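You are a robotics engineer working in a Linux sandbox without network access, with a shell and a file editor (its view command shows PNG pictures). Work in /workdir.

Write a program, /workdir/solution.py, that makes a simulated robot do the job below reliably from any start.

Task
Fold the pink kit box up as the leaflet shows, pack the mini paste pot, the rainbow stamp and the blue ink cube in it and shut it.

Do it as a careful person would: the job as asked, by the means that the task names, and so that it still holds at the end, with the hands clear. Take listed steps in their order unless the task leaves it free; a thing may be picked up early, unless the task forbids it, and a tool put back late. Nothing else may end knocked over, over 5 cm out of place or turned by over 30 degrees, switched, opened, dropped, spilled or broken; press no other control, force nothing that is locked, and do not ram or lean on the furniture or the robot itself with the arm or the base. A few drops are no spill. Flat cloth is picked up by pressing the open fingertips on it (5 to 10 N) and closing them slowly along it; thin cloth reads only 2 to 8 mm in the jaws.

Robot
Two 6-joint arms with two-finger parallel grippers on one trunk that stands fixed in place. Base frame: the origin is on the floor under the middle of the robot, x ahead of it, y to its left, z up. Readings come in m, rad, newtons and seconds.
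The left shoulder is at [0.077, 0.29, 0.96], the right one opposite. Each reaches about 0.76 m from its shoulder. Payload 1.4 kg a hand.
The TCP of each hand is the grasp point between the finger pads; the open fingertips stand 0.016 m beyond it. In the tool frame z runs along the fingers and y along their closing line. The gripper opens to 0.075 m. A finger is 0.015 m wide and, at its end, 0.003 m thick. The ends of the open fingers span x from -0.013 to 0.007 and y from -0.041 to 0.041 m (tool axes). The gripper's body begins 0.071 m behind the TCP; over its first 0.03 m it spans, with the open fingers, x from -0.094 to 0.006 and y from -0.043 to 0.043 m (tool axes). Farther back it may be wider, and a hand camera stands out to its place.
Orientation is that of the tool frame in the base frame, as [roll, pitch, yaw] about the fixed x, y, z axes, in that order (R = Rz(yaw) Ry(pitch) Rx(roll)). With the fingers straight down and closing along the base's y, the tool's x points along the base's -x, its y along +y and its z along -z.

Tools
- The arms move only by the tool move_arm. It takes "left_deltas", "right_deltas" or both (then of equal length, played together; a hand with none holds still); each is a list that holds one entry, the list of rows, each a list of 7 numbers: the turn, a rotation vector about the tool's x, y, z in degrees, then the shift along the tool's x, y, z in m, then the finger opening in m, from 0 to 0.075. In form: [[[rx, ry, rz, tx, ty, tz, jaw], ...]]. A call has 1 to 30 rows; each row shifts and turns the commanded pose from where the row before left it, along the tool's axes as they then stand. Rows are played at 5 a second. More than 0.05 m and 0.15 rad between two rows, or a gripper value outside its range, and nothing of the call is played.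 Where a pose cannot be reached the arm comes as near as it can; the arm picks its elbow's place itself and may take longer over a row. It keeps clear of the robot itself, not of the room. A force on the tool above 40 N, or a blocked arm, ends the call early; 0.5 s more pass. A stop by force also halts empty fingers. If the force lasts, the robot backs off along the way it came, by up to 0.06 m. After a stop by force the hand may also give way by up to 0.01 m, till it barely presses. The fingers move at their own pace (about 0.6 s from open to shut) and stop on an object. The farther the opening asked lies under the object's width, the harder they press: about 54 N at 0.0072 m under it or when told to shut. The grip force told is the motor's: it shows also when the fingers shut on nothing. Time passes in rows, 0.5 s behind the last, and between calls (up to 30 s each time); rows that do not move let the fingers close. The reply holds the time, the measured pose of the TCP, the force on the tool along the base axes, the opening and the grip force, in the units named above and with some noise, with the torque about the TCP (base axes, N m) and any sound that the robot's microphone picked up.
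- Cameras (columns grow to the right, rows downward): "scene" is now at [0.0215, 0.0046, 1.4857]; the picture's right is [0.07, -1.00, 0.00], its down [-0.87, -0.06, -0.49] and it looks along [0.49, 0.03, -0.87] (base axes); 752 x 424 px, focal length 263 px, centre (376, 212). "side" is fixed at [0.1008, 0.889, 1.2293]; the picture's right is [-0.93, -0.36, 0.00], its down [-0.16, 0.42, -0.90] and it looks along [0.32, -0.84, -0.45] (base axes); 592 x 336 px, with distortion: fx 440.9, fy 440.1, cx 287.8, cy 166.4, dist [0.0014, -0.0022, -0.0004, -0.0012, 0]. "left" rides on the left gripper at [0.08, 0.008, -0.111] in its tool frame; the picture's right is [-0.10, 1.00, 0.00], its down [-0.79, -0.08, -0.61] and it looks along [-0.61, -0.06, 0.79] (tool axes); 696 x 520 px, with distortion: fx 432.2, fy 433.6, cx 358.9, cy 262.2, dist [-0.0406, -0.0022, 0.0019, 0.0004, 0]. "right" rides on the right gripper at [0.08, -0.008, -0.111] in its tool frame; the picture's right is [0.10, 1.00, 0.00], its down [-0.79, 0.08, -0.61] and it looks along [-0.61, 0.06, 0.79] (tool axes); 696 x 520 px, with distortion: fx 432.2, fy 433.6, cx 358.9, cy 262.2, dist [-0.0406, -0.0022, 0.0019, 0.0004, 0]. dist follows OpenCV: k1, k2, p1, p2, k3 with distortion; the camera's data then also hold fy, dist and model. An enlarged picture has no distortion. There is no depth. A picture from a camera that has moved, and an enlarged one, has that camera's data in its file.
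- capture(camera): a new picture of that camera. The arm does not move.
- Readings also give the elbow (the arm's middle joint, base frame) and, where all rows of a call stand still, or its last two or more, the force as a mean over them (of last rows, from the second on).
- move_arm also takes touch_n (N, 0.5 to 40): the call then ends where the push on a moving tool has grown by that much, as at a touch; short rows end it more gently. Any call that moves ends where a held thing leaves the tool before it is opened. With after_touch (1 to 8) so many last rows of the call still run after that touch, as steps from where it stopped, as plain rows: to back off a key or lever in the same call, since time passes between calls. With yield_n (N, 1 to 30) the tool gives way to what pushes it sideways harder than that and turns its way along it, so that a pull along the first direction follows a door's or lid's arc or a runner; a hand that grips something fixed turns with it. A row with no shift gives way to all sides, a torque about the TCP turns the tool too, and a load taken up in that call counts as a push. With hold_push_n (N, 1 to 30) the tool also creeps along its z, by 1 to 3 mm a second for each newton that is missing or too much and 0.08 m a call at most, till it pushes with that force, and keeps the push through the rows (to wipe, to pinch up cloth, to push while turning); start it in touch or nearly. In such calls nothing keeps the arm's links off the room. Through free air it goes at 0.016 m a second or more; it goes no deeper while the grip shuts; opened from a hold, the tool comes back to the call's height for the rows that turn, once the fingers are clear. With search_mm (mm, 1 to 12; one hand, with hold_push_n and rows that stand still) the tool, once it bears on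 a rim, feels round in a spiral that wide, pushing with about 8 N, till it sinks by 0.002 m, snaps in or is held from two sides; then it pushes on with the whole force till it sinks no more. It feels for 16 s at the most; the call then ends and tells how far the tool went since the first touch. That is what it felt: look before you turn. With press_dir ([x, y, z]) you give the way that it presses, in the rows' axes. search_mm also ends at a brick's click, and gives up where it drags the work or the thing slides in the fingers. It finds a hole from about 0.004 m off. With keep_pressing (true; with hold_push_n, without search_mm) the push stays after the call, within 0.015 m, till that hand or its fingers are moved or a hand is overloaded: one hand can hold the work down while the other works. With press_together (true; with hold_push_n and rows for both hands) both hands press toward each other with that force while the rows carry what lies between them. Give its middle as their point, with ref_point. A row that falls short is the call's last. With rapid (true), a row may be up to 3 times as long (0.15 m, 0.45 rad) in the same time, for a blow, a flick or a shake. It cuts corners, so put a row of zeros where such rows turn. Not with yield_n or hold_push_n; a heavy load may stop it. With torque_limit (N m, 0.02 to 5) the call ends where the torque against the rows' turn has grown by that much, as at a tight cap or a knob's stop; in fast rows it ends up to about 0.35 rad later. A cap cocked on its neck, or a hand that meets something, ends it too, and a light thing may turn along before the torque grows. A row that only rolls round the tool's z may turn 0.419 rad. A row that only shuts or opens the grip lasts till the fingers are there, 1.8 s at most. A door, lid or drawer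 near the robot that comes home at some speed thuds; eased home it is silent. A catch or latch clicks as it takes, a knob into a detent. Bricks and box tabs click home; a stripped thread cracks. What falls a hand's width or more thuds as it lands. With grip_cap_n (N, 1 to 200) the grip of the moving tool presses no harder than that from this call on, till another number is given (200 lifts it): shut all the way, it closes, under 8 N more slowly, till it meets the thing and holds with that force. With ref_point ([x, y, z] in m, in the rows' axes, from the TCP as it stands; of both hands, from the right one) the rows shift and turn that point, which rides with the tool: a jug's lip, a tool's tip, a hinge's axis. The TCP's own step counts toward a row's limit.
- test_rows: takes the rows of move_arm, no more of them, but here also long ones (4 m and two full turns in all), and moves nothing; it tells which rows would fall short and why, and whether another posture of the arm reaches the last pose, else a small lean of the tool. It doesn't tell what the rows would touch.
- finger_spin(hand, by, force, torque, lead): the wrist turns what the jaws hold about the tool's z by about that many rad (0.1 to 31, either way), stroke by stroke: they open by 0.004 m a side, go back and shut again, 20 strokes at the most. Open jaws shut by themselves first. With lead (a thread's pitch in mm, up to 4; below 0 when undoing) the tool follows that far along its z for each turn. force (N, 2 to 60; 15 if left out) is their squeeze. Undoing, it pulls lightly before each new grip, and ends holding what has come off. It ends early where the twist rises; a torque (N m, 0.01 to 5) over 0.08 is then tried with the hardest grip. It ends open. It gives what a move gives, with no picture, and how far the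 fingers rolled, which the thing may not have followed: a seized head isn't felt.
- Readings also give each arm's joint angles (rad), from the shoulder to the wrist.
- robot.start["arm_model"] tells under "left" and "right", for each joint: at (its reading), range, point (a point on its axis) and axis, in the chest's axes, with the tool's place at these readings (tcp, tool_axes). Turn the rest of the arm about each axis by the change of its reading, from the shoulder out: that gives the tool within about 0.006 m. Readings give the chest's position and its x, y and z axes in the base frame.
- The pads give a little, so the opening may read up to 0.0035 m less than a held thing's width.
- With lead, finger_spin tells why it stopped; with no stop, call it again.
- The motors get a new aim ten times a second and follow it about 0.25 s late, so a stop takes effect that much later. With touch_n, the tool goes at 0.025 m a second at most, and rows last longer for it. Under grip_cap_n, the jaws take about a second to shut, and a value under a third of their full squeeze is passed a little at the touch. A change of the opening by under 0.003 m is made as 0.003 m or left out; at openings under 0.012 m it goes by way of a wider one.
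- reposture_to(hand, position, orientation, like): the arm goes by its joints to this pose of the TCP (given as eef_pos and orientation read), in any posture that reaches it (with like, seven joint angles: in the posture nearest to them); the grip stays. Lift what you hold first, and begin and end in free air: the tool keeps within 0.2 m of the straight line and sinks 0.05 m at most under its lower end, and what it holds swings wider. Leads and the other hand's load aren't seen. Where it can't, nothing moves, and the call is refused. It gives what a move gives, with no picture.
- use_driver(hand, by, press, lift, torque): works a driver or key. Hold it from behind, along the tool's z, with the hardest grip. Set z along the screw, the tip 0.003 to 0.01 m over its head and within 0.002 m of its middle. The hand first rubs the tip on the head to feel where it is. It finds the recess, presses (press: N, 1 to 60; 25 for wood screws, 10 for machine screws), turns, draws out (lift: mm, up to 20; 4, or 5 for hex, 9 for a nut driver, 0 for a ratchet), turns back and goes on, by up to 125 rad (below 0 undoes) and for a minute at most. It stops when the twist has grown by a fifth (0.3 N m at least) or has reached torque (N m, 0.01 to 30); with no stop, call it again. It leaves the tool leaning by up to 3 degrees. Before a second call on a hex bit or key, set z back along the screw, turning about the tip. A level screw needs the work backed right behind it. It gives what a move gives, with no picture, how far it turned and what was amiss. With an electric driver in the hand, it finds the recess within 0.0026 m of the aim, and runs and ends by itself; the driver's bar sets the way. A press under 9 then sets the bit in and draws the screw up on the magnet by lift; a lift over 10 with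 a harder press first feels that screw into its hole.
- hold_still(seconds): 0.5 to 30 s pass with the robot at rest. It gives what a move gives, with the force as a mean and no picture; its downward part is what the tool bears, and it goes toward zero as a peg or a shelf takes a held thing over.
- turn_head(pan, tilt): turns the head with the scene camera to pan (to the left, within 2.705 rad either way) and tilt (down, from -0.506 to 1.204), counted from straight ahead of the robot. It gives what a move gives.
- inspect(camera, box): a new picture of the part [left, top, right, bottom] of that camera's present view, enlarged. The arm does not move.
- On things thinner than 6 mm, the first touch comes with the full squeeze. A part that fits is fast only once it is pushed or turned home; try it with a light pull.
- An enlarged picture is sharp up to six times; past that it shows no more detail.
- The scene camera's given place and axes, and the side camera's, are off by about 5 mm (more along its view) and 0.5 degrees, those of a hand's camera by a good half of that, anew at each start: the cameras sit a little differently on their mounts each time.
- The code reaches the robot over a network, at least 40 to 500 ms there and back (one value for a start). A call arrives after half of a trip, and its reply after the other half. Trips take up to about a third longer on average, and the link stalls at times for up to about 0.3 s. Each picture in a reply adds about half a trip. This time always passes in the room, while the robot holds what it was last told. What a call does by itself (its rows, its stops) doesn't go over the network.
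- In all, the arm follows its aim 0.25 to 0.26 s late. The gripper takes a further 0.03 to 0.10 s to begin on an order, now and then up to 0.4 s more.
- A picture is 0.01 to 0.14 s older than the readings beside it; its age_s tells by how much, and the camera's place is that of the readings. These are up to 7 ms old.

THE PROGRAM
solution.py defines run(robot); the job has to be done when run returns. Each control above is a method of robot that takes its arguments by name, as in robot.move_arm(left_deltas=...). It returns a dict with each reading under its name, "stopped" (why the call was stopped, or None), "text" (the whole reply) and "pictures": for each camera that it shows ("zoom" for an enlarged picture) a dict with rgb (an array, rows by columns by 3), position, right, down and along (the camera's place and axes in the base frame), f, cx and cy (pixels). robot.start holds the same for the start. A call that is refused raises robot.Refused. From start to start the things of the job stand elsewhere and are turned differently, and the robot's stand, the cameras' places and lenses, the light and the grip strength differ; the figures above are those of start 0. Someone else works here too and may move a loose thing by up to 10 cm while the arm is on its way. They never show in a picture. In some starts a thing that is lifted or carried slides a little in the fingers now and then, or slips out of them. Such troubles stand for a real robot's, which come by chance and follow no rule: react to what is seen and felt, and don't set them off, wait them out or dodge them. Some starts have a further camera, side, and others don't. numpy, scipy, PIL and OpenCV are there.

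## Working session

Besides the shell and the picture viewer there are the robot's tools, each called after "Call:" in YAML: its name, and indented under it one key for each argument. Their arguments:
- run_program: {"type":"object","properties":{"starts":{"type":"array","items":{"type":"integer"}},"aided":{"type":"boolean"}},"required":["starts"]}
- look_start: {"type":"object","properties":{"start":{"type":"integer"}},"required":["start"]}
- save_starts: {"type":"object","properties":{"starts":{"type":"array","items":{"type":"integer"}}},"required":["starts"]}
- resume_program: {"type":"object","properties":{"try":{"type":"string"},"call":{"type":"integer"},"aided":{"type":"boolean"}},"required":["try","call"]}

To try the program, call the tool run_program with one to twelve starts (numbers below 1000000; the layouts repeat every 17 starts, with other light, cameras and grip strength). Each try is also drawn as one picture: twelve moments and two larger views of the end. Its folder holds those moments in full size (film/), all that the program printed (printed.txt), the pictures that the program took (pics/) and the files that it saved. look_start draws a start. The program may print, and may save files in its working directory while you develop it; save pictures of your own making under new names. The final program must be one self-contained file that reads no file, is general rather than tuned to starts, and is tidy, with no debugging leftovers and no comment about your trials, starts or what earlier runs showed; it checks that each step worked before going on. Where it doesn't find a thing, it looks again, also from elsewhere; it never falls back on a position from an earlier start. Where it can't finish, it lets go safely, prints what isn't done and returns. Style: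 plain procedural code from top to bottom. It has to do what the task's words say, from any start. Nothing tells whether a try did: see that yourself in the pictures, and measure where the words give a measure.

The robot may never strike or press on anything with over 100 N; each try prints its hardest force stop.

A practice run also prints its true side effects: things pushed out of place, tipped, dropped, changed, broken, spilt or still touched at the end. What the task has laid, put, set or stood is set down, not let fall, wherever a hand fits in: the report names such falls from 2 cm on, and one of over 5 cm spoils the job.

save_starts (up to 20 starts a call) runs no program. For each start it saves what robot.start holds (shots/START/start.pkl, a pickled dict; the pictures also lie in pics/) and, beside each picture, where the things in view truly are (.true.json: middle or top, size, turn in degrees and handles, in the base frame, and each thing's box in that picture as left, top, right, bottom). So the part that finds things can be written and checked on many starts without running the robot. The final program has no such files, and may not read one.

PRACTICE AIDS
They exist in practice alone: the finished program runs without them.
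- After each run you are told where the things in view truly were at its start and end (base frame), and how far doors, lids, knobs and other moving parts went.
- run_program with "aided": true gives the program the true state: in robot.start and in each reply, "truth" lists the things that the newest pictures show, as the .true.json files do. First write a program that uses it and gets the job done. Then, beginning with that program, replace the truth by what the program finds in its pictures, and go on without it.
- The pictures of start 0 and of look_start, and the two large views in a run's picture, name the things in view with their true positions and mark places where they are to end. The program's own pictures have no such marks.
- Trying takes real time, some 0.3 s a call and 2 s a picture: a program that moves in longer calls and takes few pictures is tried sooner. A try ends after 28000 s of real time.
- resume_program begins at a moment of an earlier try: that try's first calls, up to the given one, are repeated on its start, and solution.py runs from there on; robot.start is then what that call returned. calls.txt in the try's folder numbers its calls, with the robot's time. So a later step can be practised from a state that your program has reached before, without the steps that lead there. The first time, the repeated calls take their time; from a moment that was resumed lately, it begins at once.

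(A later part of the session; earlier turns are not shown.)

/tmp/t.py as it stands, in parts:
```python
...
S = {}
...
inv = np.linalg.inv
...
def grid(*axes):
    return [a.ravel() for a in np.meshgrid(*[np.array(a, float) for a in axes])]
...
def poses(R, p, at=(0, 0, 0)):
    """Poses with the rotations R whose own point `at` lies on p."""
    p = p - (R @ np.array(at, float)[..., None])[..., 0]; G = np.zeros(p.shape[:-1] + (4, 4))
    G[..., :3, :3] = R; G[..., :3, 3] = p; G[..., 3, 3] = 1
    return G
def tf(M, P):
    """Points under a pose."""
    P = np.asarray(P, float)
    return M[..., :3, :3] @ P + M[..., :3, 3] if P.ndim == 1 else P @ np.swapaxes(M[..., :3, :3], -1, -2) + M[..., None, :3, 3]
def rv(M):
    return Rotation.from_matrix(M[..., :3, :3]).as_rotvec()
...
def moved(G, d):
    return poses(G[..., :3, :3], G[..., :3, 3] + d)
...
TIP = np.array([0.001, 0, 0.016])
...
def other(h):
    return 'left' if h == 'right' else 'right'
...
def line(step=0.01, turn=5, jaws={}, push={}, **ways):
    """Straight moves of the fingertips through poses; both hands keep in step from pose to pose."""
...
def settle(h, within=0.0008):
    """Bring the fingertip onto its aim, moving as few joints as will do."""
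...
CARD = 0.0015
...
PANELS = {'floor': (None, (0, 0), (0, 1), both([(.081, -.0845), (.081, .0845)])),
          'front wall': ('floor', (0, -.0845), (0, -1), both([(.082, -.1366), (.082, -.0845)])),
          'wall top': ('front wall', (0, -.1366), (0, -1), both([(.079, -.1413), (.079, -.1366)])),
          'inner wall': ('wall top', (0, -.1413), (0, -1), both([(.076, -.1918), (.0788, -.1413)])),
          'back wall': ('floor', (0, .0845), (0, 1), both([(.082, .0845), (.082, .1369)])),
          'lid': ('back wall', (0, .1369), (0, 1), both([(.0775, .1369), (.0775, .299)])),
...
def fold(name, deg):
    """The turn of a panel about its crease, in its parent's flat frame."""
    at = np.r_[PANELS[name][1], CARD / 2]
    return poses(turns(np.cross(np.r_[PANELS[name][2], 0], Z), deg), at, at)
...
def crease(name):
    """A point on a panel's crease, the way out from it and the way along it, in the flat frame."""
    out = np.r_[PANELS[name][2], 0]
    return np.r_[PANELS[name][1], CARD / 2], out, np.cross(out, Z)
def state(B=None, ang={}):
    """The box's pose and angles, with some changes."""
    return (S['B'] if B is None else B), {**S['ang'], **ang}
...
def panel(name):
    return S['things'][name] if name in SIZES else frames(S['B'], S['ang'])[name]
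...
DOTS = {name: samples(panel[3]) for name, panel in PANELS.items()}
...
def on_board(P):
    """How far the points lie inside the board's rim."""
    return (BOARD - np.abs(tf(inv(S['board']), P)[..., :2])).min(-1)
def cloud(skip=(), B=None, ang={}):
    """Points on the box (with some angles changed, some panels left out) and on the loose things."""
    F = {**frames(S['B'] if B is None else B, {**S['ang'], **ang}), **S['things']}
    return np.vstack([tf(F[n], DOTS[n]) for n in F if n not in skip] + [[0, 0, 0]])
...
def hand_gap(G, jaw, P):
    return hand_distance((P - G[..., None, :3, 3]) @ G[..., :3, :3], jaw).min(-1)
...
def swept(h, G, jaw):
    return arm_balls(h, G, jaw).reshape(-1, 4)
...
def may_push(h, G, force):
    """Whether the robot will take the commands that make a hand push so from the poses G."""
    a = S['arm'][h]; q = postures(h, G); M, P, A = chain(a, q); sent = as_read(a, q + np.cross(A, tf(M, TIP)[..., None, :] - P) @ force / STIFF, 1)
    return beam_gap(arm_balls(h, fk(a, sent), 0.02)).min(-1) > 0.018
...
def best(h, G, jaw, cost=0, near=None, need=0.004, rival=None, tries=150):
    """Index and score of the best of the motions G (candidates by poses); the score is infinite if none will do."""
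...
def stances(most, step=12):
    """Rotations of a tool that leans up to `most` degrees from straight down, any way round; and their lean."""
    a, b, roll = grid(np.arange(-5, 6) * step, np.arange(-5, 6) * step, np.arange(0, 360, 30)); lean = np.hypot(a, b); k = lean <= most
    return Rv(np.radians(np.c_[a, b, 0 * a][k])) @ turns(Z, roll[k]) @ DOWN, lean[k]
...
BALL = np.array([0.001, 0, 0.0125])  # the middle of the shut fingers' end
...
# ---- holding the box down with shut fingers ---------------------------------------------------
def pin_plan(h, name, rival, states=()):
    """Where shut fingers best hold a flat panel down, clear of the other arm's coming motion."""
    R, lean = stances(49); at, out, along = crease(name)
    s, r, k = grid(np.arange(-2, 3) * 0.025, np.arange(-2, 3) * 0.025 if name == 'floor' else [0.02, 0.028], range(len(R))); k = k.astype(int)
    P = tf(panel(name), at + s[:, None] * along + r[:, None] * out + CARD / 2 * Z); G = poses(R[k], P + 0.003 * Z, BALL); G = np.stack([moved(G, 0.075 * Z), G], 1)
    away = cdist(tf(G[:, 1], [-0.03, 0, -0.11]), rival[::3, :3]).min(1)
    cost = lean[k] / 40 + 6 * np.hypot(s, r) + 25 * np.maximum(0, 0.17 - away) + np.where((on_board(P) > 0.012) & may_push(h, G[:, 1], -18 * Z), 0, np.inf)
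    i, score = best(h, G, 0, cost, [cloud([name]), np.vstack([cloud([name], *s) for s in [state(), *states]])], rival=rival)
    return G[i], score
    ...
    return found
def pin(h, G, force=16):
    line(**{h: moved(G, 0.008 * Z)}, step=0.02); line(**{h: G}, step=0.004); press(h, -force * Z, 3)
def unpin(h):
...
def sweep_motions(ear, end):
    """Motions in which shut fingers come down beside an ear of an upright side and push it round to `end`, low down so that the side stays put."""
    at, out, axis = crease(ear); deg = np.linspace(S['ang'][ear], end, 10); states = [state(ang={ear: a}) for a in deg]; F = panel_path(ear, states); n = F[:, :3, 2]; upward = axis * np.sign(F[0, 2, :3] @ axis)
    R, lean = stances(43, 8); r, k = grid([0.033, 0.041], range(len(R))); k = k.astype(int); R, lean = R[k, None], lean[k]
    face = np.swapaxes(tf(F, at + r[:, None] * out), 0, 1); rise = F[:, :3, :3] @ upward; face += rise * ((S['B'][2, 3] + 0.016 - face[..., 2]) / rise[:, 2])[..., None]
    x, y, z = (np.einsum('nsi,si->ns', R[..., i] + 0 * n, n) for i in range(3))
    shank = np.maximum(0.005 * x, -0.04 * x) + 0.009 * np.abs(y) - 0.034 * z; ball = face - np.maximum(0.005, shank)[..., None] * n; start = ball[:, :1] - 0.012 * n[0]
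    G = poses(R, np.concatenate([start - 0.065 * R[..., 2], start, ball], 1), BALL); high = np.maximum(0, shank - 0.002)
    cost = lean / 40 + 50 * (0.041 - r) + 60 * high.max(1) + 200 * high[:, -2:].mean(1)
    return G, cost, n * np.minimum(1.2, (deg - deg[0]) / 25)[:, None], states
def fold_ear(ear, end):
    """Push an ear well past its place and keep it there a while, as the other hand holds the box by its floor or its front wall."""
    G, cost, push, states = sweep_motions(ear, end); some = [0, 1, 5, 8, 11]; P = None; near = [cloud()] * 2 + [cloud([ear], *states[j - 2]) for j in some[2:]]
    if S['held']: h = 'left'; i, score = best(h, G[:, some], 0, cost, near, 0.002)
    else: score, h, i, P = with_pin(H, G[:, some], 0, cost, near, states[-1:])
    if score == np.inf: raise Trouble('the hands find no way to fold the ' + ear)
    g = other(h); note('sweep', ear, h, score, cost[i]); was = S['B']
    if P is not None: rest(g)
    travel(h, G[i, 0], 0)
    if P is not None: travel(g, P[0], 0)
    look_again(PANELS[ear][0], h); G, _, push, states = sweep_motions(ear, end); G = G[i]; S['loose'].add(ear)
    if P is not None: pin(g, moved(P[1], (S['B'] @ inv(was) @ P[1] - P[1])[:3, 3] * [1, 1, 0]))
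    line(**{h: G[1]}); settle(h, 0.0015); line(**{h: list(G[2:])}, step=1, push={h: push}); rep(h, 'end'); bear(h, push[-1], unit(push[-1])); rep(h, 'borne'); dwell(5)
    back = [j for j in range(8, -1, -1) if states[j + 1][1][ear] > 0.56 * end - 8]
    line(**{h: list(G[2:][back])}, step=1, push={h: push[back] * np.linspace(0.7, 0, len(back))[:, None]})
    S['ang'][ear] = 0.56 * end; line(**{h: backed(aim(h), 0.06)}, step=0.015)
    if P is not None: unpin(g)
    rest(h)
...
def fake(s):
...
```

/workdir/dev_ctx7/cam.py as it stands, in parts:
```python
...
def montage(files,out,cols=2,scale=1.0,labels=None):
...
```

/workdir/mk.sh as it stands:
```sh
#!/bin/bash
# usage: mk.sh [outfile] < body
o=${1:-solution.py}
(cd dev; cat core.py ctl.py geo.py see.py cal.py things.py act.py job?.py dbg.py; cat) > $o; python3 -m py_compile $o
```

```bash
cd /workdir && cat dev/things.py dev/dbg.py; cat v.sh
```

```text
# ---- seeing the board and the loose things ----------------------------------------------------
def read_map(v, image, P):
    """A map's values at points of the room."""
    return sample(image, pixels(v, tf(inv(v['M']), P)))
def log_colours(v):
    """The picture's logarithm, and whether it shows the robot (0), the box (0.7) or something else (1)."""
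    pink = cv2.dilate(v['pink'], np.ones((3, 3))); clear = cv2.copyMakeBorder(v['clear'], 0, STEP, 0, STEP, 0)[:pink.shape[0], :pink.shape[1]]
    return np.dstack([np.log(v['rgb'] + 8), clear * (1 - 0.3 * pink)])
def find_board(views):
    """Fit the board's outline to where dark meets light; gives the share of the outline that was seen so."""
    u, v = np.arange(-0.15, 0.151, 0.01), np.arange(-0.39, 0.391, 0.01)
    P = np.vstack([np.c_[u, 0 * u + BOARD[1], 0 * u], np.c_[0 * v + BOARD[0], v, 0 * v]]); out = np.repeat([Y, X], [len(u), len(v)], 0); P, out = np.vstack([P, -P]), np.vstack([out, -out])
    maps = [np.ascontiguousarray(log_colours(v)[..., 1::2]) for v in views]
    for step, n in (0.009, 9), (0.004, 3), (0.002, 2), (0.001, 2), (0.0004, 2):
        x, y, yaw = grid(*[np.arange(-n, n + 1) * step] * 3); C = S['board'] @ poses(turns(Z, 180 * yaw), np.c_[x, y, 0 * x]); score = 0; width = max(0.0012, step)
        for view, image in zip(views, maps):
            foot = P - 0.008 * Z * (dot(tf(inv(S['board']), view['M'][:3, 3]) - P, out) > 0)
            inside, outside = (read_map(view, image, tf(C, foot + s * width * out)) for s in (-1, 1))
            score = score + np.clip(np.exp(outside[..., 0] - inside[..., 0]) - 1, -0.3, 1.5) * (np.minimum(inside[..., 1], outside[..., 1]) > 0.99)
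        i = score.sum(1).argmax(); S['board'] = C[i]
    return (score[i] > 0.3).mean()
def resting(u, v, yaw):
    """Poses of a thing at these places of the board: on it, tipped over its rim, or beside it."""
    P = np.c_[u, v, 0 * u]; over = np.abs(P) - np.r_[BOARD, 1]; d = np.maximum(0, over.max(1, keepdims=True))
    tilt = (d > 0) * (d < 0.022) * np.arcsin(0.008 / (d + 0.022)); drop = np.where(d < 0.022, d * np.sin(tilt), 0.008)
    return S['board'] @ poses(Rv(np.cross(Z, np.sign(P) * (over == d)) * tilt) @ turns(Z, yaw), P - drop * Z)
def thing_maps(v):
    """For each pixel: its log colours, whether it counts, and whether it is dark, wooden, blue or white."""
    r, g, b = np.moveaxis(v['rgb'] + 8, -1, 0); level = np.median(v['bare']) + 8 if len(v['bare']) > 30 else 70; grey = np.abs(r - b) < 0.2 * g
    return log_colours(v), np.float32(np.dstack([grey & (g < 1.7 * level), (r > 1.25 * b) & (g > 1.1 * b) & (g > 1.3 * level), b > 1.4 * r, grey & (g > 1.6 * level)]))
def likeness(name, C, v, logs, kinds):
    """How well the poses C of a thing agree with a picture, from -1 to 1: by the colours of its top, by its edges, and by the pot's pale body."""
    size = np.array(SIZES[name]); t = np.arange(7.5, 360, 15); out = turns(Z, t) @ X; top = size[2] * Z
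    edge = 0.02 * out if name == POT else out / np.abs(out).max(1, keepdims=True) * size / 2
    normal = out if name == POT else np.round(out / 1.414 / np.abs(out).max(1, keepdims=True) - 0.2 * np.sign(out))
    face = np.vstack([0.8 * edge, 0.45 * edge[::3]])[:{STAMP: 24}.get(name)]; kind = {POT: 0, STAMP: 1, CUBE: 2 + (face[:, 0] > 0)}[name]
    P = tf(C, top + face); counts = read_map(v, logs, P)[..., 3] > 0.99; score = (counts * (2 * read_map(v, kinds, P)[:, range(len(face)), kind] - 1.3)).mean(1) / 1.4
    a, b = (read_map(v, logs, tf(C, top + edge + s * normal)) for s in (-0.002, 0.002)); counts = (a[..., 3] > 0.99) & (b[..., 3] > 0.69)
    rim = (counts * (np.tanh(np.abs(a - b)[..., :3].max(-1) / (0.25 if name == POT else 0.6)) - 0.35)).mean(1) / 1.3
    if name != POT: return score + rim
    sight = unit(v['M'][:3, 3] - C[:, None, :3, 3]); facing = np.maximum(0, (sight @ C[:, :3, :3] * out).sum(-1) - 0.1)
    lid, body, under = (read_map(v, logs, tf(C, edge + z * Z)) for z in (0.021, 0.012, 0.004)); counts = np.minimum(lid[..., 3], body[..., 3]) > 0.99
    band = np.tanh((np.minimum(body, under + 0.3) - lid)[..., 1] / 0.6) - 0.4
    return np.minimum(score, 3 * score - 1) / 4 * (score > 0) + np.minimum(0, score) + 0.6 * rim + 0.9 * (counts * facing * band).sum(1) / (facing.sum(1) + 0.3)
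def find_thing(name, views, maps):
    """Look for a thing round where it was, or all over the board if it is missing; says whether it was seen."""
    was = S['things'].get(name); turned = {POT: [0], STAMP: range(0, 180, 30), CUBE: range(0, 360, 30)}[name]; step = 0.003 if name == POT else 0.007
    x = np.c_[tuple(grid(np.arange(-0.23, 0.23, step), np.arange(-0.45, 0.45, step), turned))]
    if name not in S['missing']: x = x[np.linalg.norm(x[:, :2] - tf(inv(S['board']), was[:3, 3])[:2], axis=1) < 0.125]
    for keep, step in ((20, 0.0015 if name == POT else 0.003), (3, 0.0015), (1, 0.0007), (1, 0)):
        C = resting(*x.T); score = sum(likeness(name, C, view, *m) for view, m in zip(views, maps))
        if was is not None: score += 0.2 * np.exp(-np.sum((C[:, :3, 3] - was[:3, 3]) ** 2, 1) / 0.015 ** 2)
        x = (x[np.argsort(-score)[:keep], None] + np.c_[tuple(grid(*[[0, -step, step]] * 2, [0] if name == POT else np.arange(-3, 4) * 2000 * step))]).reshape(-1, 3)
    S['dbg'] = score.max(), C[score.argmax()]
    if score.max() < 0.45: return False
    C = C[score.argmax()] @ poses(turns(Z, np.arange(0, 360, {POT: 1, STAMP: 180, CUBE: 180}[name])), np.zeros((1, 3)))
    S['things'][name] = C[0 if was is None else (C[:, :3, 0] @ was[:3, 0]).argmax()]; S['missing'].discard(name)
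    return True
def search_box(views, B, far, turn):
    """The place, within `far` and `turn` degrees of B, where the box covers the pink best."""
    yaws = np.arange(-turn, turn + 1, 10); x, y = grid(*[np.arange(-far, far + 0.001, 0.02)] * 2); P = cloud(SIZES, np.eye(4))[:-1:5]
    C = poses(turns(Z, yaws)[:, None] @ B[:3, :3], B[:3, 3] + np.c_[x, y, 0 * x])
    score = sum(read_map(v, log_colours(v)[..., 3] * (2.2 * np.float32(v['pink']) - 0.7), tf(C, P)).sum(-1) for v in views)
    tries = np.array([B] + [slide_to_fit(views, C[i, score[i].argmax()], S['ang'], 0.008) for i in np.argsort(-score.max(1))[:5]])
    return tries[agreement(views, tries, S['ang']).argmax()]
def explained(views, B, ang):
    """The share of the pink in the pictures that the box accounts for."""
    return agreement(views, B, ang) / (1 + sum(np.maximum(0, v['worth']).sum() for v in views))
def look(*hands):
    """Measure the box and the loose things with the scene camera and these hands' cameras; gives the things that were seen."""
    whole = tf(S['board'], np.c_[tuple(grid([-0.2, 0.2], [-0.42, 0.2], [0]))]) if S['missing'] else np.zeros((0, 3))
    views = [scene_view(np.vstack([cloud()[:-1], whole]))] + [hand_view(h) for h in hands]; fit_box(views)
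    maps = [thing_maps(v) for v in views]
    return [name for name in SIZES if find_thing(name, views, maps)]
import sys, time, pickle, copy, traceback; sys.path.insert(0, "/workdir/dev")
np.set_printoptions(precision=4, suppress=True, linewidth=200)
short = lambda n: ''.join(w[0] for w in n.split()) if n != 'flap' else 'flap'
def note(*a):
    if S.get('verbose', 1): print(*[round(float(x), 3) if isinstance(x, (float, np.floating)) else x for x in a])
def logcall(control, reply):
    S['calls'] = S.get('calls', 0) + 1
    if control in ('capture', 'inspect'):
        S.setdefault('pics', []).append(dict(next(iter(reply['pictures'].values())))); S.setdefault('truths', []).extend(reply.get('truth') or [])
    for l in reply['text'].split('\n'):
        if 'heard' in l: print('HEARD', S['calls'], l)
    if reply['stopped']: print('STOP', S['calls'], reply['stopped'])
def from_truth(t):
    t = {a['name'].replace('pink kit box ', '').replace('lid flap', 'flap'): a for a in t}; ang = {n: t[n]['now'] for n in PANELS if n in t and 'now' in t[n]}; out = {}
    if 'pink kit box' in t:
        b = t['pink kit box']; B0 = poses(turns(Z, b['yaw']), np.array(b['centre']) - 0.001 * Z); flat = b['tilt'] == 0 and b['centre'][2] < 0.7395
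        if flat: B0[2, 3] = 0.738
        ns = [n for n in PANELS if n in t and 'pivot' in t[n]]; mk = lambda x: B0 @ nudge(x * [1 - flat, 1 - flat, 1, 1, 1, 1 - flat])
        def res(x):
            F = frames(mk(x), {**S['ang'], **ang}); out = list(tf(mk(x), [0, 0, CARD / 2]) - b['centre'])
            for n in ns:
                d = tf(inv(F[PANELS[n][0]]), t[n]['pivot']) - np.r_[PANELS[n][1], CARD / 2]; c = np.cross(np.r_[PANELS[n][2], 0], Z)
                out += list(d - c * (d @ c) * ('ear' in n or 'wing' in n))
            return np.r_[out, x * 1e-3]
        out['B'] = mk(least_squares(res, np.zeros(6)).x)
    if 'black project board' in t: b = t['black project board']; out['board'] = poses(turns(Z, b['yaw'] + 90), np.r_[b['centre'][:2], 0.738])
    for n in SIZES:
        if n in t: out[n] = poses(turns(Z, t[n]['yaw']), np.array(t[n]['centre']) - SIZES[n][2] / 2 * Z)
    return ang, {k: S.get('gauge', np.eye(4)) @ M for k, M in out.items()}
def errors(ang, M, prior, seen=SIZES):
    out = []; bad = []; tot = lambda A, n: A[n] + A.get('wall top', 90) * (n == 'inner wall')
    if 'B' in M:
        D = inv(M['B']) @ S['B']; d, r = apart(M['B'], S['B']); p = apart(M['B'], prior['B']); out.append('B %.0f/%.1f>%.0f/%.1f' % (1e3 * p[0], p[1], 1e3 * d, r))
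        if d > 0.004 or r > 3: bad.append('B'); out.append('%s%s' % ((D[:3, 3] * 1e3).round().astype(int).tolist(), np.degrees(rv(D)).round().astype(int).tolist()))
    for n in ang:
        e = abs(tot(S['ang'], n) - tot(ang, n))
        if n != 'wall top' and e > 3: out.append('%s %.0f>%.0f(%.0f)' % (short(n), tot(prior['ang'], n), tot(S['ang'], n), tot(ang, n))); bad += [n] * bool(e > 7)
    for n in SIZES:
        if n in M:
            c = [0, 0, SIZES[n][2] / 2]; d = np.linalg.norm(tf(S['things'][n], c) - tf(M[n], c)) if n in S['things'] else 1
            if d > 0.004: out.append('%s %.0f%s' % (n.split()[-1], 1e3 * d, '' if n in seen else '?')); bad += [n] * bool(d > 0.008 and n in seen)
    return ' '.join(out), bad
def snapshot():
    s = {k: v for k, v in S.items() if k not in ('robot', 'pics', 'truths', 'scene', 'r')}; s['r'] = {k: v for k, v in S['r'].items() if k not in ('pictures', 'truth')}
    if 'scene' in S: s['scene'] = {**S['scene'], 'rgb': S['scene']['rgb'].shape}
    return copy.deepcopy(s)
def restore(s, robot=None):
    S.clear(); S.update(copy.deepcopy(s), robot=robot); S['scene']['rgb'] = np.zeros(S['scene']['rgb'], np.uint8)
real_look = look
def look(*hands):
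    if S.get('fake'): return list(SIZES)
    prior = snapshot(); S['pics'] = []; S['truths'] = []; seen = real_look(*hands); who = [t.name for t in traceback.extract_stack()][-4:-1]
    ang, M = from_truth(S['truths'])
    if 'gauge' not in S and 'B' in M: M = {k: S['B'] @ inv(M['B']) @ v for k, v in M.items()}
    text, bad = errors(ang, M, prior, seen); print('LOOK', S['calls'], ''.join(h[0] for h in hands), 'H' * len(S['held']), text, 'BAD' * bool(bad))
    if S.get('dump'):
        for p in S['pics']: p['png'] = cv2.imencode('.png', p.pop('rgb'))[1]
        pickle.dump(dict(pics=S['pics'], prior=prior, ang=ang, M=M, hands=hands, who=who), open('/workdir/data/%s_%04d.pkl' % (S['dump'], S['calls']), 'wb'))
    if S.get('crutch'):
        for n in bad:
            if n == 'B': S['B'] = M[n]
            elif n in SIZES: S['things'][n] = M[n]
            else: S['ang'].update({k: ang[k] for k in ([n, 'wall top'] if n == 'inner wall' else [n]) if k in ang})
    return seen
def mark(what):
    if S.get('fake') or S.get('marked') == S['calls']: return
    S['marked'] = S['calls']; print('OK', what, S['calls'], ' '.join('%s=%.0f' % (short(n), a) for n, a in S['ang'].items() if abs(a) > 2), '%.0fs' % (time.time() - S.get('t0', 0)))
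    pickle.dump(snapshot(), open('/workdir/state/%s_%d.pkl' % (S.get('dump'), S['calls']), 'wb'))
def load(robot, name):
    restore(pickle.load(open('/workdir/state/%s.pkl' % name, 'rb')), robot); S['t0'] = time.time()
def angles(*cameras):
    S['truths'] = []
    for c in cameras or ['scene']: call('capture', camera=c)
    ang, M = from_truth(S['truths']); S['pics'] = []; d, r = apart(M['B'], S['B']) if 'B' in M else (0, 0)
    return ' '.join('%s=%.0f' % (short(n), a) for n, a in ang.items() if abs(a) > 2 and short(n) in S.get('show', short(n)).split()) + ' B %.0f/%.0f' % (1e3 * d, r)
def rep(h, tag=''):
    if not S.get('fake'): print(' ', tag, S['calls'], *(miss(h) * 1e3).round(0).astype(int), 'g%.1f' % (1e3 * gap(h)), angles() if tag in S.get('reps', []) else '')
def which(robot):
    import shots
    p = np.array([a for a in robot.start['truth'] if a['name'] == 'pink kit box'][0]['centre'])
    return int(np.argmin([np.linalg.norm(p - shots.truth(s)['pink kit box']['centre']) for s in range(17)]))
class Fake:
    def __init__(self, s):
        import shots; self.start = shots.start(s)
def fake(s):
    global send, settle, dwell, check_grip
    import shots
    def send(cmds, **kw):
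        for h, c in cmds.items():
            a = S['arm'][h]; a['cmd'], a['jaw'] = c[-1]; a['q'] = a['aim']; S['r'][h + '_finger_gap'] = max(0.002, a['jaw'])
        S['rows'] = S.get('rows', 0) + len(c)
    settle = dwell = check_grip = lambda *a, **k: None
    if isinstance(s, str): load(None, s)
    else:
        S.clear(); setup(Fake(s)); S['ang'] = dict(FLAT); M = from_truth(shots.truth(s).values())[1]; S.update(B=M['B'], board=M['board'], missing=set())
        S['things'] = {n: resting(*tf(inv(S['board']), M[n][:3, 3])[:2, None], np.degrees(rv(inv(S['board']) @ M[n])[2:]))[0] for n in SIZES}
    S['fake'] = 1
def guard(f, *a):
    try: f(*a)
    except Trouble as e: print('TROUBLE', e, [t.name for t in traceback.extract_tb(e.__traceback__)][1:]); mark('trouble')
    except Exception: traceback.print_exc(file=sys.stdout)
def begin(robot, tag, **kw):
    setup(robot); s = which(robot); sys.stdout = open('/workdir/data/log_%s%d.txt' % (tag, s), 'w', buffering=1); S.update(calls=0, dump='%s%d' % (tag, s), t0=time.time(), **kw)
    find_blank(); calibrate(); S['truths'] = []; scene_view(cloud()[:-1]); M = from_truth(robot.start['truth'] + S['truths'])[1]; S['gauge'] = S['B'] @ inv(M['B']); D = inv(S['gauge'] @ M['board']) @ S['board']
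    print('gauge', (1e3 * (S['B'] - M['B'])[:3, 3]).round(1), 'board', (1e3 * D[:3, 3]).round(1), np.degrees(rv(D)[2]).round(2), *[np.degrees(a['error'][:6]).round(1) for a in S['arm'].values()]); mark('calibrated')
#!/bin/bash
# v.sh run pattern cols scale [last n]
python3 - "$@" <<'P'
import sys,glob,re; sys.path.insert(0,'/workdir/dev')
import cam
a=sys.argv; run=sorted(glob.glob('/workdir/runs/'+a[1]+'*'))[-1]
fs=[f for f in sorted(glob.glob(run+'/pics/*.png')) if re.search(a[2],f.split('/')[-1]) and '/000_' not in f]
if len(a)>5: fs=eval('fs['+a[5]+']')
print(len(fs)); cam.montage(fs,'/tmp/a.png',int(a[3]),float(a[4]))
P
```

```bash
cd /workdir && cat data/log_e5.txt | tail -45; ls runs | tail -5; ls runs/055_start5/pics | tail -30 | tr '\n' ' '
```

```text
LOOK 107 r  B 0/0.0>0/0.0 
  up 121 4 1 0 g39.7 
  deep 122 -2 0 -4 g39.7 
  shut 124 0 0 0 g1.2 ls=69 B 1/0
  placed 130 0 -1 0 g1.2 
prefold right side right left side 2.863 60
LOOK 134 l H B 2/0.2>0/0.1 
  raised 138 -16 -8 -10 g1.2 
  down 144 0 1 0 g1.2 ls=75 rs=24 B 1/0
bend 114
  bent 146 0 0 -1 g1.2 
LOOK 155 lr  B 1/0.2>1/0.0 ls 64>66(63) rlw 0>0(4) 
OK start the sides 155 ls=66 rs=25 312s
== fold the right side
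side right side 140 3.953 left 30
LOOK 159 l  B 1/0.0>0/0.0 ls 66>66(63) rlw 0>0(4) 
  over 168 1 -2 4 g31.0 
  captured 170 0 0 0 g3.2 
bend 144
  bent 171 -5 2 -6 g1.2 
LOOK 180 lr  B 4/0.3>1/0.1 rlw 0>0(4) 
OK fold the right side 180 ls=65 rs=81 358s
== fold the left side
side left side 140 0.571 left 0
LOOK 185 l  B 1/0.1>1/0.0 
  over 189 0 -2 -1 g30.2 
  captured 190 0 0 0 g1.2 
bend 144
  bent 191 2 0 0 g1.2 
LOOK 200 lr  B 1/0.4>1/0.1 rlw 0>0(4) 
OK fold the left side 200 ls=83 rs=80 403s
== fold the right front ear
sweep right front ear right 3.477 1.662
LOOK 207 r  B 1/0.0>0/0.0 
  end 212 15 5 6 g0.0 
  borne 216 7 0 2 g0.0 ls=80 rs=138 B 0/0
LOOK 228 lr  B 1/0.6>1/0.1 rlw 0>0(4) 
== fold the right front ear
sweep right front ear right 2.959 1.431
LOOK 235 r  B 0/0.1>0/0.2 
  end 240 17 4 7 g0.0 
  borne 244 9 0 2 g0.0 ls=80 rs=138 B 1/0
LOOK 256 lr  B 1/0.2>1/0.0 rlw 0>0(4) 
TROUBLE fold the right front ear ['<lambda>', 'do_job', 'ensure']
OK trouble 256 ls=83 rs=88 507s
054_start5
055_start1
055_start2
055_start5
055_start6
233_zoom.json 233_zoom.png 234_left.json 234_left.png 235_right.json 235_right.png 242_zoom.json 242_zoom.png 243_right.json 243_right.png 254_scene.json 254_scene.png 264_zoom.json 264_zoom.png 265_left.json 265_left.png 266_right.json 266_right.png 273_zoom.json 273_zoom.png 274_right.json 274_right.png 284_scene.json 284_scene.png 294_zoom.json 294_zoom.png 295_left.json 295_left.png 296_right.json 296_right.png 
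```

```bash
cd /workdir && ls runs/055_start5/pics | grep png | tail -24 | tr '\n' ' '; cat dev/cam.py | head -30; grep -n "" runs/055_start5/calls.txt | sed -n 200,230p | cut -c1-150
```

```text
185_left.png 186_right.png 189_zoom.png 190_left.png 211_zoom.png 212_left.png 213_right.png 218_zoom.png 219_left.png 233_zoom.png 234_left.png 235_right.png 242_zoom.png 243_right.png 254_scene.png 264_zoom.png 265_left.png 266_right.png 273_zoom.png 274_right.png 284_scene.png 294_zoom.png 295_left.png 296_right.png import numpy as np, cv2, json
def load(png):
    j=json.load(open(png[:-4]+'.json')); j['rgb']=cv2.imread(png)[:,:,::-1].copy()
    for k in ('position','right','down','along'): j[k]=np.array(j[k])
    return j
def project(p,X):
    Xc=(np.asarray(X)-p['position'])@np.array([p['right'],p['down'],p['along']]).T
    x=Xc[...,0]/Xc[...,2]; y=Xc[...,1]/Xc[...,2]
    if 'dist' in p:
        k1,k2,p1,p2,k3=p['dist']; r2=np.minimum(x*x+y*y,3); g=1+k1*r2+k2*r2**2+k3*r2**3
        x,y=x*g+2*p1*x*y+p2*(r2+2*x*x), y*g+p1*(r2+2*y*y)+2*p2*x*y
    return np.stack([x*p['f']+p['cx'],y*p.get('fy',p['f'])+p['cy']],-1)
def montage(files,out,cols=2,scale=1.0,labels=None):
    ims=[cv2.imread(f) if isinstance(f,str) else f for f in files]
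    ims=[cv2.resize(i,None,fx=scale,fy=scale,interpolation=cv2.INTER_AREA) for i in ims]
    h=max(i.shape[0] for i in ims); w=max(i.shape[1] for i in ims)
    W=np.zeros((h*((len(ims)+cols-1)//cols),w*cols,3),np.uint8)
    for k,i in enumerate(ims):
        W[k//cols*h:k//cols*h+i.shape[0],k%cols*w:k%cols*w+i.shape[1]]=i
        t=labels[k] if labels else (files[k].split('/')[-1][:-4] if isinstance(files[k],str) else '')
        cv2.putText(W,t,(k%cols*w+3,k//cols*h+14),0,0.45,(0,0,255),1)
    cv2.imwrite(out,W)
200:200 430.4 s capture
201:201 436.3 s move_arm
202:202 442.5 s move_arm
203:203 444.1 s move_arm
204:204 450.8 s move_arm
205:205 454.2 s move_arm
206:206 454.4 s inspect
207:207 454.8 s capture
208:208 457.4 s move_arm
209:209 458.6 s move_arm
210:210 459.9 s move_arm
211:211 462.1 s move_arm
212:212 464.9 s move_arm
213:213 466.1 s move_arm
214:214 467.3 s move_arm
215:215 468.4 s move_arm
216:216 469.6 s move_arm
217:217 469.8 s capture
218:218 475.8 s hold_still
219:219 477.7 s move_arm
220:220 479.3 s move_arm
221:221 480.7 s move_arm
222:222 482.3 s move_arm
223:223 488.7 s move_arm
224:224 495.4 s move_arm
225:225 498.8 s move_arm
226:226 499.1 s inspect
227:227 499.5 s capture
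228:228 499.9 s capture
229:229 506.0 s move_arm
230:230 512.1 s move_arm
```

```bash
cd /workdir && python3 - <<'P'
import sys; sys.path.insert(0,'dev'); import cam, cv2
r='runs/055_start5/pics/'
s=cv2.imread(r+'254_scene.png'); print(s.shape)
cam.montage([r+'242_zoom.png',r+'243_right.png',cv2.resize(s[60:300,200:560],None,fx=2,fy=2),r+'264_zoom.png'],'/tmp/a.png',2,0.8)
P
```

```text
(424, 752, 3)
```

View /tmp/a.png

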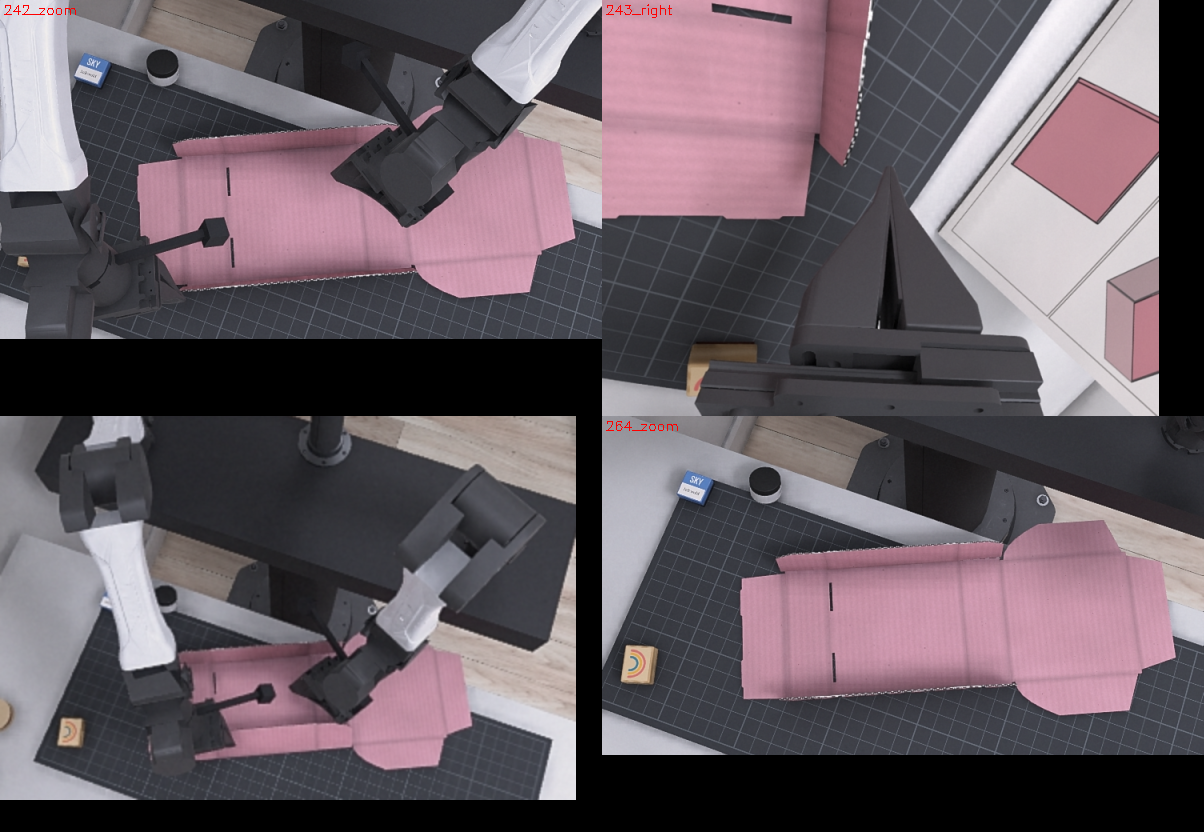

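```bash
cd /workdir
python3 - <<'P'
import re
p='/workdir/dev/act.py'; s=open(p).read()
old=s[s.index('def pin_plan'):s.index('def pin(h')]
new='''def pin_spots(name, backing=None):
    """Poses in which shut fingers stand on a flat panel, and their cost; with `backing`, their shank touches that side's top edge."""
    R, lean = stances(49); at, out, along = crease(name); cost = lean / 40; G = poses(R, at + (CARD / 2 + 0.003) * Z, BALL)
    if backing:
        side = tf(fold(backing, min(87, S['ang'][backing] + 3)), DOTS[backing]); out = crease(backing)[1]; along = Y
        for _ in range(9): G = moved(G, hand_gap(G, 0, side)[:, None] * out)
        cost = cost + np.where(hand_gap(G, 0, side[side[:, 2] > 0.045]) < 0.002, 0, np.inf)
    s, r, k = grid(np.arange(-3, 4) * 0.021 if backing else np.arange(-2, 3) * 0.025, [0] if backing else np.arange(-2, 3) * 0.025 if name == 'floor' else [0.02, 0.028], range(len(R))); k = k.astype(int)
    return panel(name) @ moved(G[k], s[:, None] * along + r[:, None] * out), cost[k] + 6 * np.hypot(s, r)
def pin_plan(h, spots, rival, near):
    """Where shut fingers best hold a panel down, clear of the other arm's coming motion."""
    G, cost = spots; away = cdist(tf(G, [-0.03, 0, -0.11]), rival[::3, :3]).min(1)
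    cost = cost + 25 * np.maximum(0, 0.17 - away) + np.where((on_board(tf(G, TIP)) > 0.012) & may_push(h, G, -18 * Z), 0, np.inf)
    G = np.stack([moved(G, 0.075 * Z), G], 1); i, score = best(h, G, 0, cost, near, rival=rival)
    return G[i], score
def with_pin(hands, G, jaw, cost, near, states=(), name='floor', backing=None):
    """The best of the motions G that leaves the other hand room to hold a panel: score, hand, index and the other hand's poses."""
    found = (np.inf, None, 0, None); body = tf(G[:, G.shape[1] // 2], [-0.044, 0, -0.15])[:, 1] - S['B'][1, 3]
    spots = pin_spots(name, backing); around = [cloud([name]), np.vstack([cloud([name, backing], *s) for s in [state(), *states]])]
    for h in hands:
        across = np.maximum(0, 0.15 + body * (1 if h == 'right' else -1)); tried = set()
        for shy in (2, 12, 40):
            i, score = best(h, G, jaw, cost + shy * across, near, 0.002, [], 30); score -= shy * across[i]
            if score >= found[0] or i in tried: continue
            P, more = pin_plan(other(h), spots, swept(h, G[i], jaw), around); tried.add(i)
            if score + more < found[0]: found = (score + more, h, i, P)
    return found
'''
s=s.replace(old,new)
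s=s.replace("line(**{h: moved(G, 0.008 * Z)}, step=0.02); line(**{h: G}, step=0.004)","line(**{h: moved(G, 0.008 * Z)}, step=0.02); settle(h, 0.002); line(**{h: G}, step=0.004)")
open(p,'w').write(s)
p='/workdir/dev/job1.py'; s=open(p).read()
s=s.replace("score, h, i, P = with_pin(H, G[:, some], 0, cost, near, states[-1:])","score, h, i, P = with_pin(H, G[:, some], 0, cost, near, states[-1:], backing=PANELS[ear][0])")
s=s.replace("60 * high.max(1) + 200","30 * high.max(1) + 200")
open(p,'w').write(s)
P
cat dev/all.txt; cat > /tmp/b.txt <<'E'
for st in ('e5_200','e6_213'):
    fake(st); print(S['B'][:2,3], np.degrees(rv(S['B'])[2]))
    for ear in ('right front ear', 'right back ear', 'left front ear', 'left back ear'):
        t=time.time()
        G, cost, push, states = sweep_motions(ear, 145); some = [0, 1, 5, 8, 11]; near = [cloud()] * 2 + [cloud([ear], *states[j - 2]) for j in some[2:]]
        score, h, i, P = with_pin(H, G[:, some], 0, cost, near, states[-1:], backing=PANELS[ear][0])
        if P is None: print(ear,'none'); continue
        A=inv(S['B'])@G[i,2]; Q=inv(S['B'])@P[1]
        print(ear,h,round(score,2),round(cost[i],2),'z',A[:3,2].round(2),'x',A[:3,0].round(2),'pin',tf(Q,TIP).round(3),Q[:3,2].round(2),Q[:3,0].round(2),round(time.time()-t,1))
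        S['ang'][ear]=80
E
./mk.sh /tmp/t.py < /tmp/b.txt; OMP_NUM_THREADS=1 python3 /tmp/t.py
```

```text
def mark(w): print('+',end='')
for s in eval(sys.argv[1]):
    fake(s); S['verbose']=len(sys.argv)>2; t=time.time(); print('--',s,end=' '); S['tries']=2
    try: rest('left'); rest('right'); do_job()
    except Trouble as e: print('TROUBLE',e)
    print('%.0fs'%(time.time()-t), S['rows'])
[0.3825 0.0462] 24.486225088944234
right front ear right 3.34 1.05 z [ 0.24  0.19 -0.95] x [-0.12  0.98  0.17] pin [0.033 0.061 0.002] [ 0.38 -0.57 -0.73] [-0.86 -0.51 -0.04] 1.1
right back ear left 3.04 1.27 z [ 0.31 -0.29 -0.9 ] x [-0.8  -0.59 -0.09] pin [ 0.05  -0.041  0.001] [ 0.21  0.21 -0.96] [-0.98  0.02 -0.21] 0.6
left front ear right 2.98 0.76 z [-0.07  0.18 -0.98] x [-0.09  0.98  0.19] pin [-0.058  0.061  0.002] [ 0.   -0.59 -0.81] [-0.87 -0.4   0.29] 1.7
left back ear left 5.21 1.43 z [-0.06 -0.13 -0.99] x [-0.81 -0.57  0.12] pin [-0.078 -0.063  0.001] [ 0.  0. -1.] [-1. -0.  0.] 1.3
[0.4164 0.0463] 23.868799005411958
right front ear right 3.79 1.25 z [ 0.36  0.14 -0.92] x [-0.13  0.99  0.1 ] pin [0.031 0.061 0.002] [ 0.38 -0.57 -0.73] [-0.86 -0.51 -0.04] 0.9
right back ear left 3.31 1.26 z [ 0.32 -0.29 -0.9 ] x [-0.79 -0.6  -0.09] pin [ 0.04  -0.02   0.001] [ 0.2   0.4  -0.89] [-0.98  0.04 -0.2 ] 0.5
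left front ear right 3.01 0.78 z [-0.07  0.18 -0.98] x [-0.1   0.98  0.19] pin [-0.058  0.061  0.002] [-0.   -0.59 -0.81] [-0.87 -0.4   0.29] 2.3
left back ear left 4.33 1.42 z [-0.06 -0.13 -0.99] x [-0.8  -0.58  0.12] pin [-0.067 -0.02   0.001] [ 0.2   0.4  -0.89] [-0.98  0.04 -0.2 ] 1.7
```

```bash
cd /workdir && grep -n -A14 "roll the inner wall" data/log_5.txt | cut -c1-170 | head -40; grep -n -B1 -A8 "def seat" dev_ctx6/*.py | cut -c1-260 | head -30; cat runs/045*/printed.txt | cut -c1-200 | head -20
```

```text
72:roll the inner wall right 0.50
73-squeeze the front wall right 0.02
74-brace left 0.98
75-held 0 0 0 F 0 0 1 g1 bw=-2 fw=23 lbe=83 lfe=80 llidw=-1 ls=72 lid=2 rbe=85 rfe=82 rs=75 | box [0.381, 0.045, 0.74] 24.0 t0
76-up -4 0 -5 F 0 1 0 g0 bw=-1 fw=72 iw=4 lbe=83 lfe=84 llidw=-1 ls=75 rbe=85 rfe=84 rs=75 wt=4 | box [0.38, 0.045, 0.742] 25.0 t2
77-braced 0 1 0 F 0 0 -13 g1 bw=-1 fw=72 iw=3 lbe=83 lfe=89 llidw=-1 ls=91 rbe=85 rfe=84 rs=75 wt=4 | box [0.38, 0.045, 0.741] 25.0 t1
78-borne -4 -4 -2 F 2 -1 -1 g0 fw=89 iw=62 lbe=83 lfe=90 ls=90 rbe=85 rfe=90 rs=90 wt=98 | box [0.38, 0.045, 0.739] 25.0 t0
79-off 1 -1 -4 F 0 0 1 g0 fw=50 iw=34 lbe=83 lfe=88 llidw=-1 ls=90 rbe=85 rfe=84 rs=86 wt=58 | box [0.38, 0.045, 0.739] 25.0 t0
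80-at -1 0 -1 F 0 -1 0 g70 fw=50 iw=34 lbe=83 lfe=88 llidw=-1 ls=90 rbe=85 rfe=84 rs=86 wt=58 | box [0.38, 0.045, 0.739] 25.0 t0
81-up -4 -1 -6 F -1 3 0 g70 fw=90 iw=34 lbe=83 lfe=90 ls=90 rbe=85 rfe=95 rs=85 wt=55 | box [0.38, 0.045, 0.74] 25.0 t0
82-squeezed -5 2 1 F 0 2 -3 g15 fw=90 iw=73 lbe=83 lfe=90 ls=90 rbe=85 rfe=90 rs=90 wt=91 | box [0.38, 0.047, 0.739] 26.0 t0
83-shut -3 -1 1 F -1 3 -3 g6 fw=90 iw=106 lbe=83 lfe=90 ls=90 rbe=85 rfe=90 rs=89 wt=74 | box [0.381, 0.048, 0.739] 26.0 t0
84-down 0 -1 -4 F 0 0 -20 g6 fw=90 iw=104 lbe=83 lfe=90 ls=90 rbe=85 rfe=90 rs=89 wt=76 | box [0.381, 0.048, 0.739] 26.0 t0
85-open 0 -2 0 F 0 0 1 g20 fw=90 iw=105 lbe=83 lfe=90 ls=90 rbe=85 rfe=90 rs=89 wt=73 | box [0.381, 0.048, 0.74] 26.0 t0
86-draw back right 0.96
dev_ctx6/job3.py-55-    send({h: [(S['arm'][h]['cmd'], jaw)]}, grip_cap_n=newton)
dev_ctx6/job3.py:56:def seat(h):
dev_ctx6/job3.py-57-    """Squeeze the doubled wall shut, then draw its inner half down into the slots with a light grip."""
dev_ctx6/job3.py-58-    squeeze(h, 200); dwell(1); rep(h, 'shut'); took(h, 'front wall'); line(**{h: [aim(h)] * 2})
dev_ctx6/job3.py-59-    squeeze(h, 12); dwell(1); line(**{h: [aim(h)] * 3}, push={h: -12 * Z}); line(**{h: [aim(h)] * 3}, push={h: -22 * Z}); dwell(1); rep(h, 'down')
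dev_ctx6/job3.py-60-    line(**{h: [aim(h)] * 3}); squeeze(h, 200, 0.02); rep(h, 'open'); del S['held'][h]
shut 0 0 4 F 0 3 -3 g6 fw=90 iw=106 rfe=90 rs=89 wt=74
HEARD heard: click, click
down -1 -1 -5 F 0 0 -21 g6 fw=90 iw=93 rfe=90 rs=89 wt=87
open 0 -1 -1 F 0 0 -1 g20 fw=90 iw=92 rfe=90 rs=89 wt=87
time_s: 666.3
left_eef_pos: [0.3148, 0.0998, 0.7737]
left_orientation: [-3.089, 0.527, 1.595]
left_force: [-2.3, 0.9, 14.4]
left_mean force: [-2.47, 1.34, 14.71]
left_moment: [-0.01, -0.38, 0.02]
left_finger_gap: 0.0012
left_finger_force: 50.9
left_joint angles: [0.532, 0.4, 0.0, 2.278, 0.215, 1.1, -0.969]
left_elbow: [0.1661, 0.2381, 1.2028]
right_eef_pos: [0.3947, -0.0131, 0.7769]
right_orientation: [-3.115, 0.026, -3.121]
right_force: [-1.2, -1.9, 0.6]
right_mean force: [-1.8, -2.16, -0.09]
right_moment: [0.01, -0.03, 0.04]
right_finger_gap: 0.0203
```

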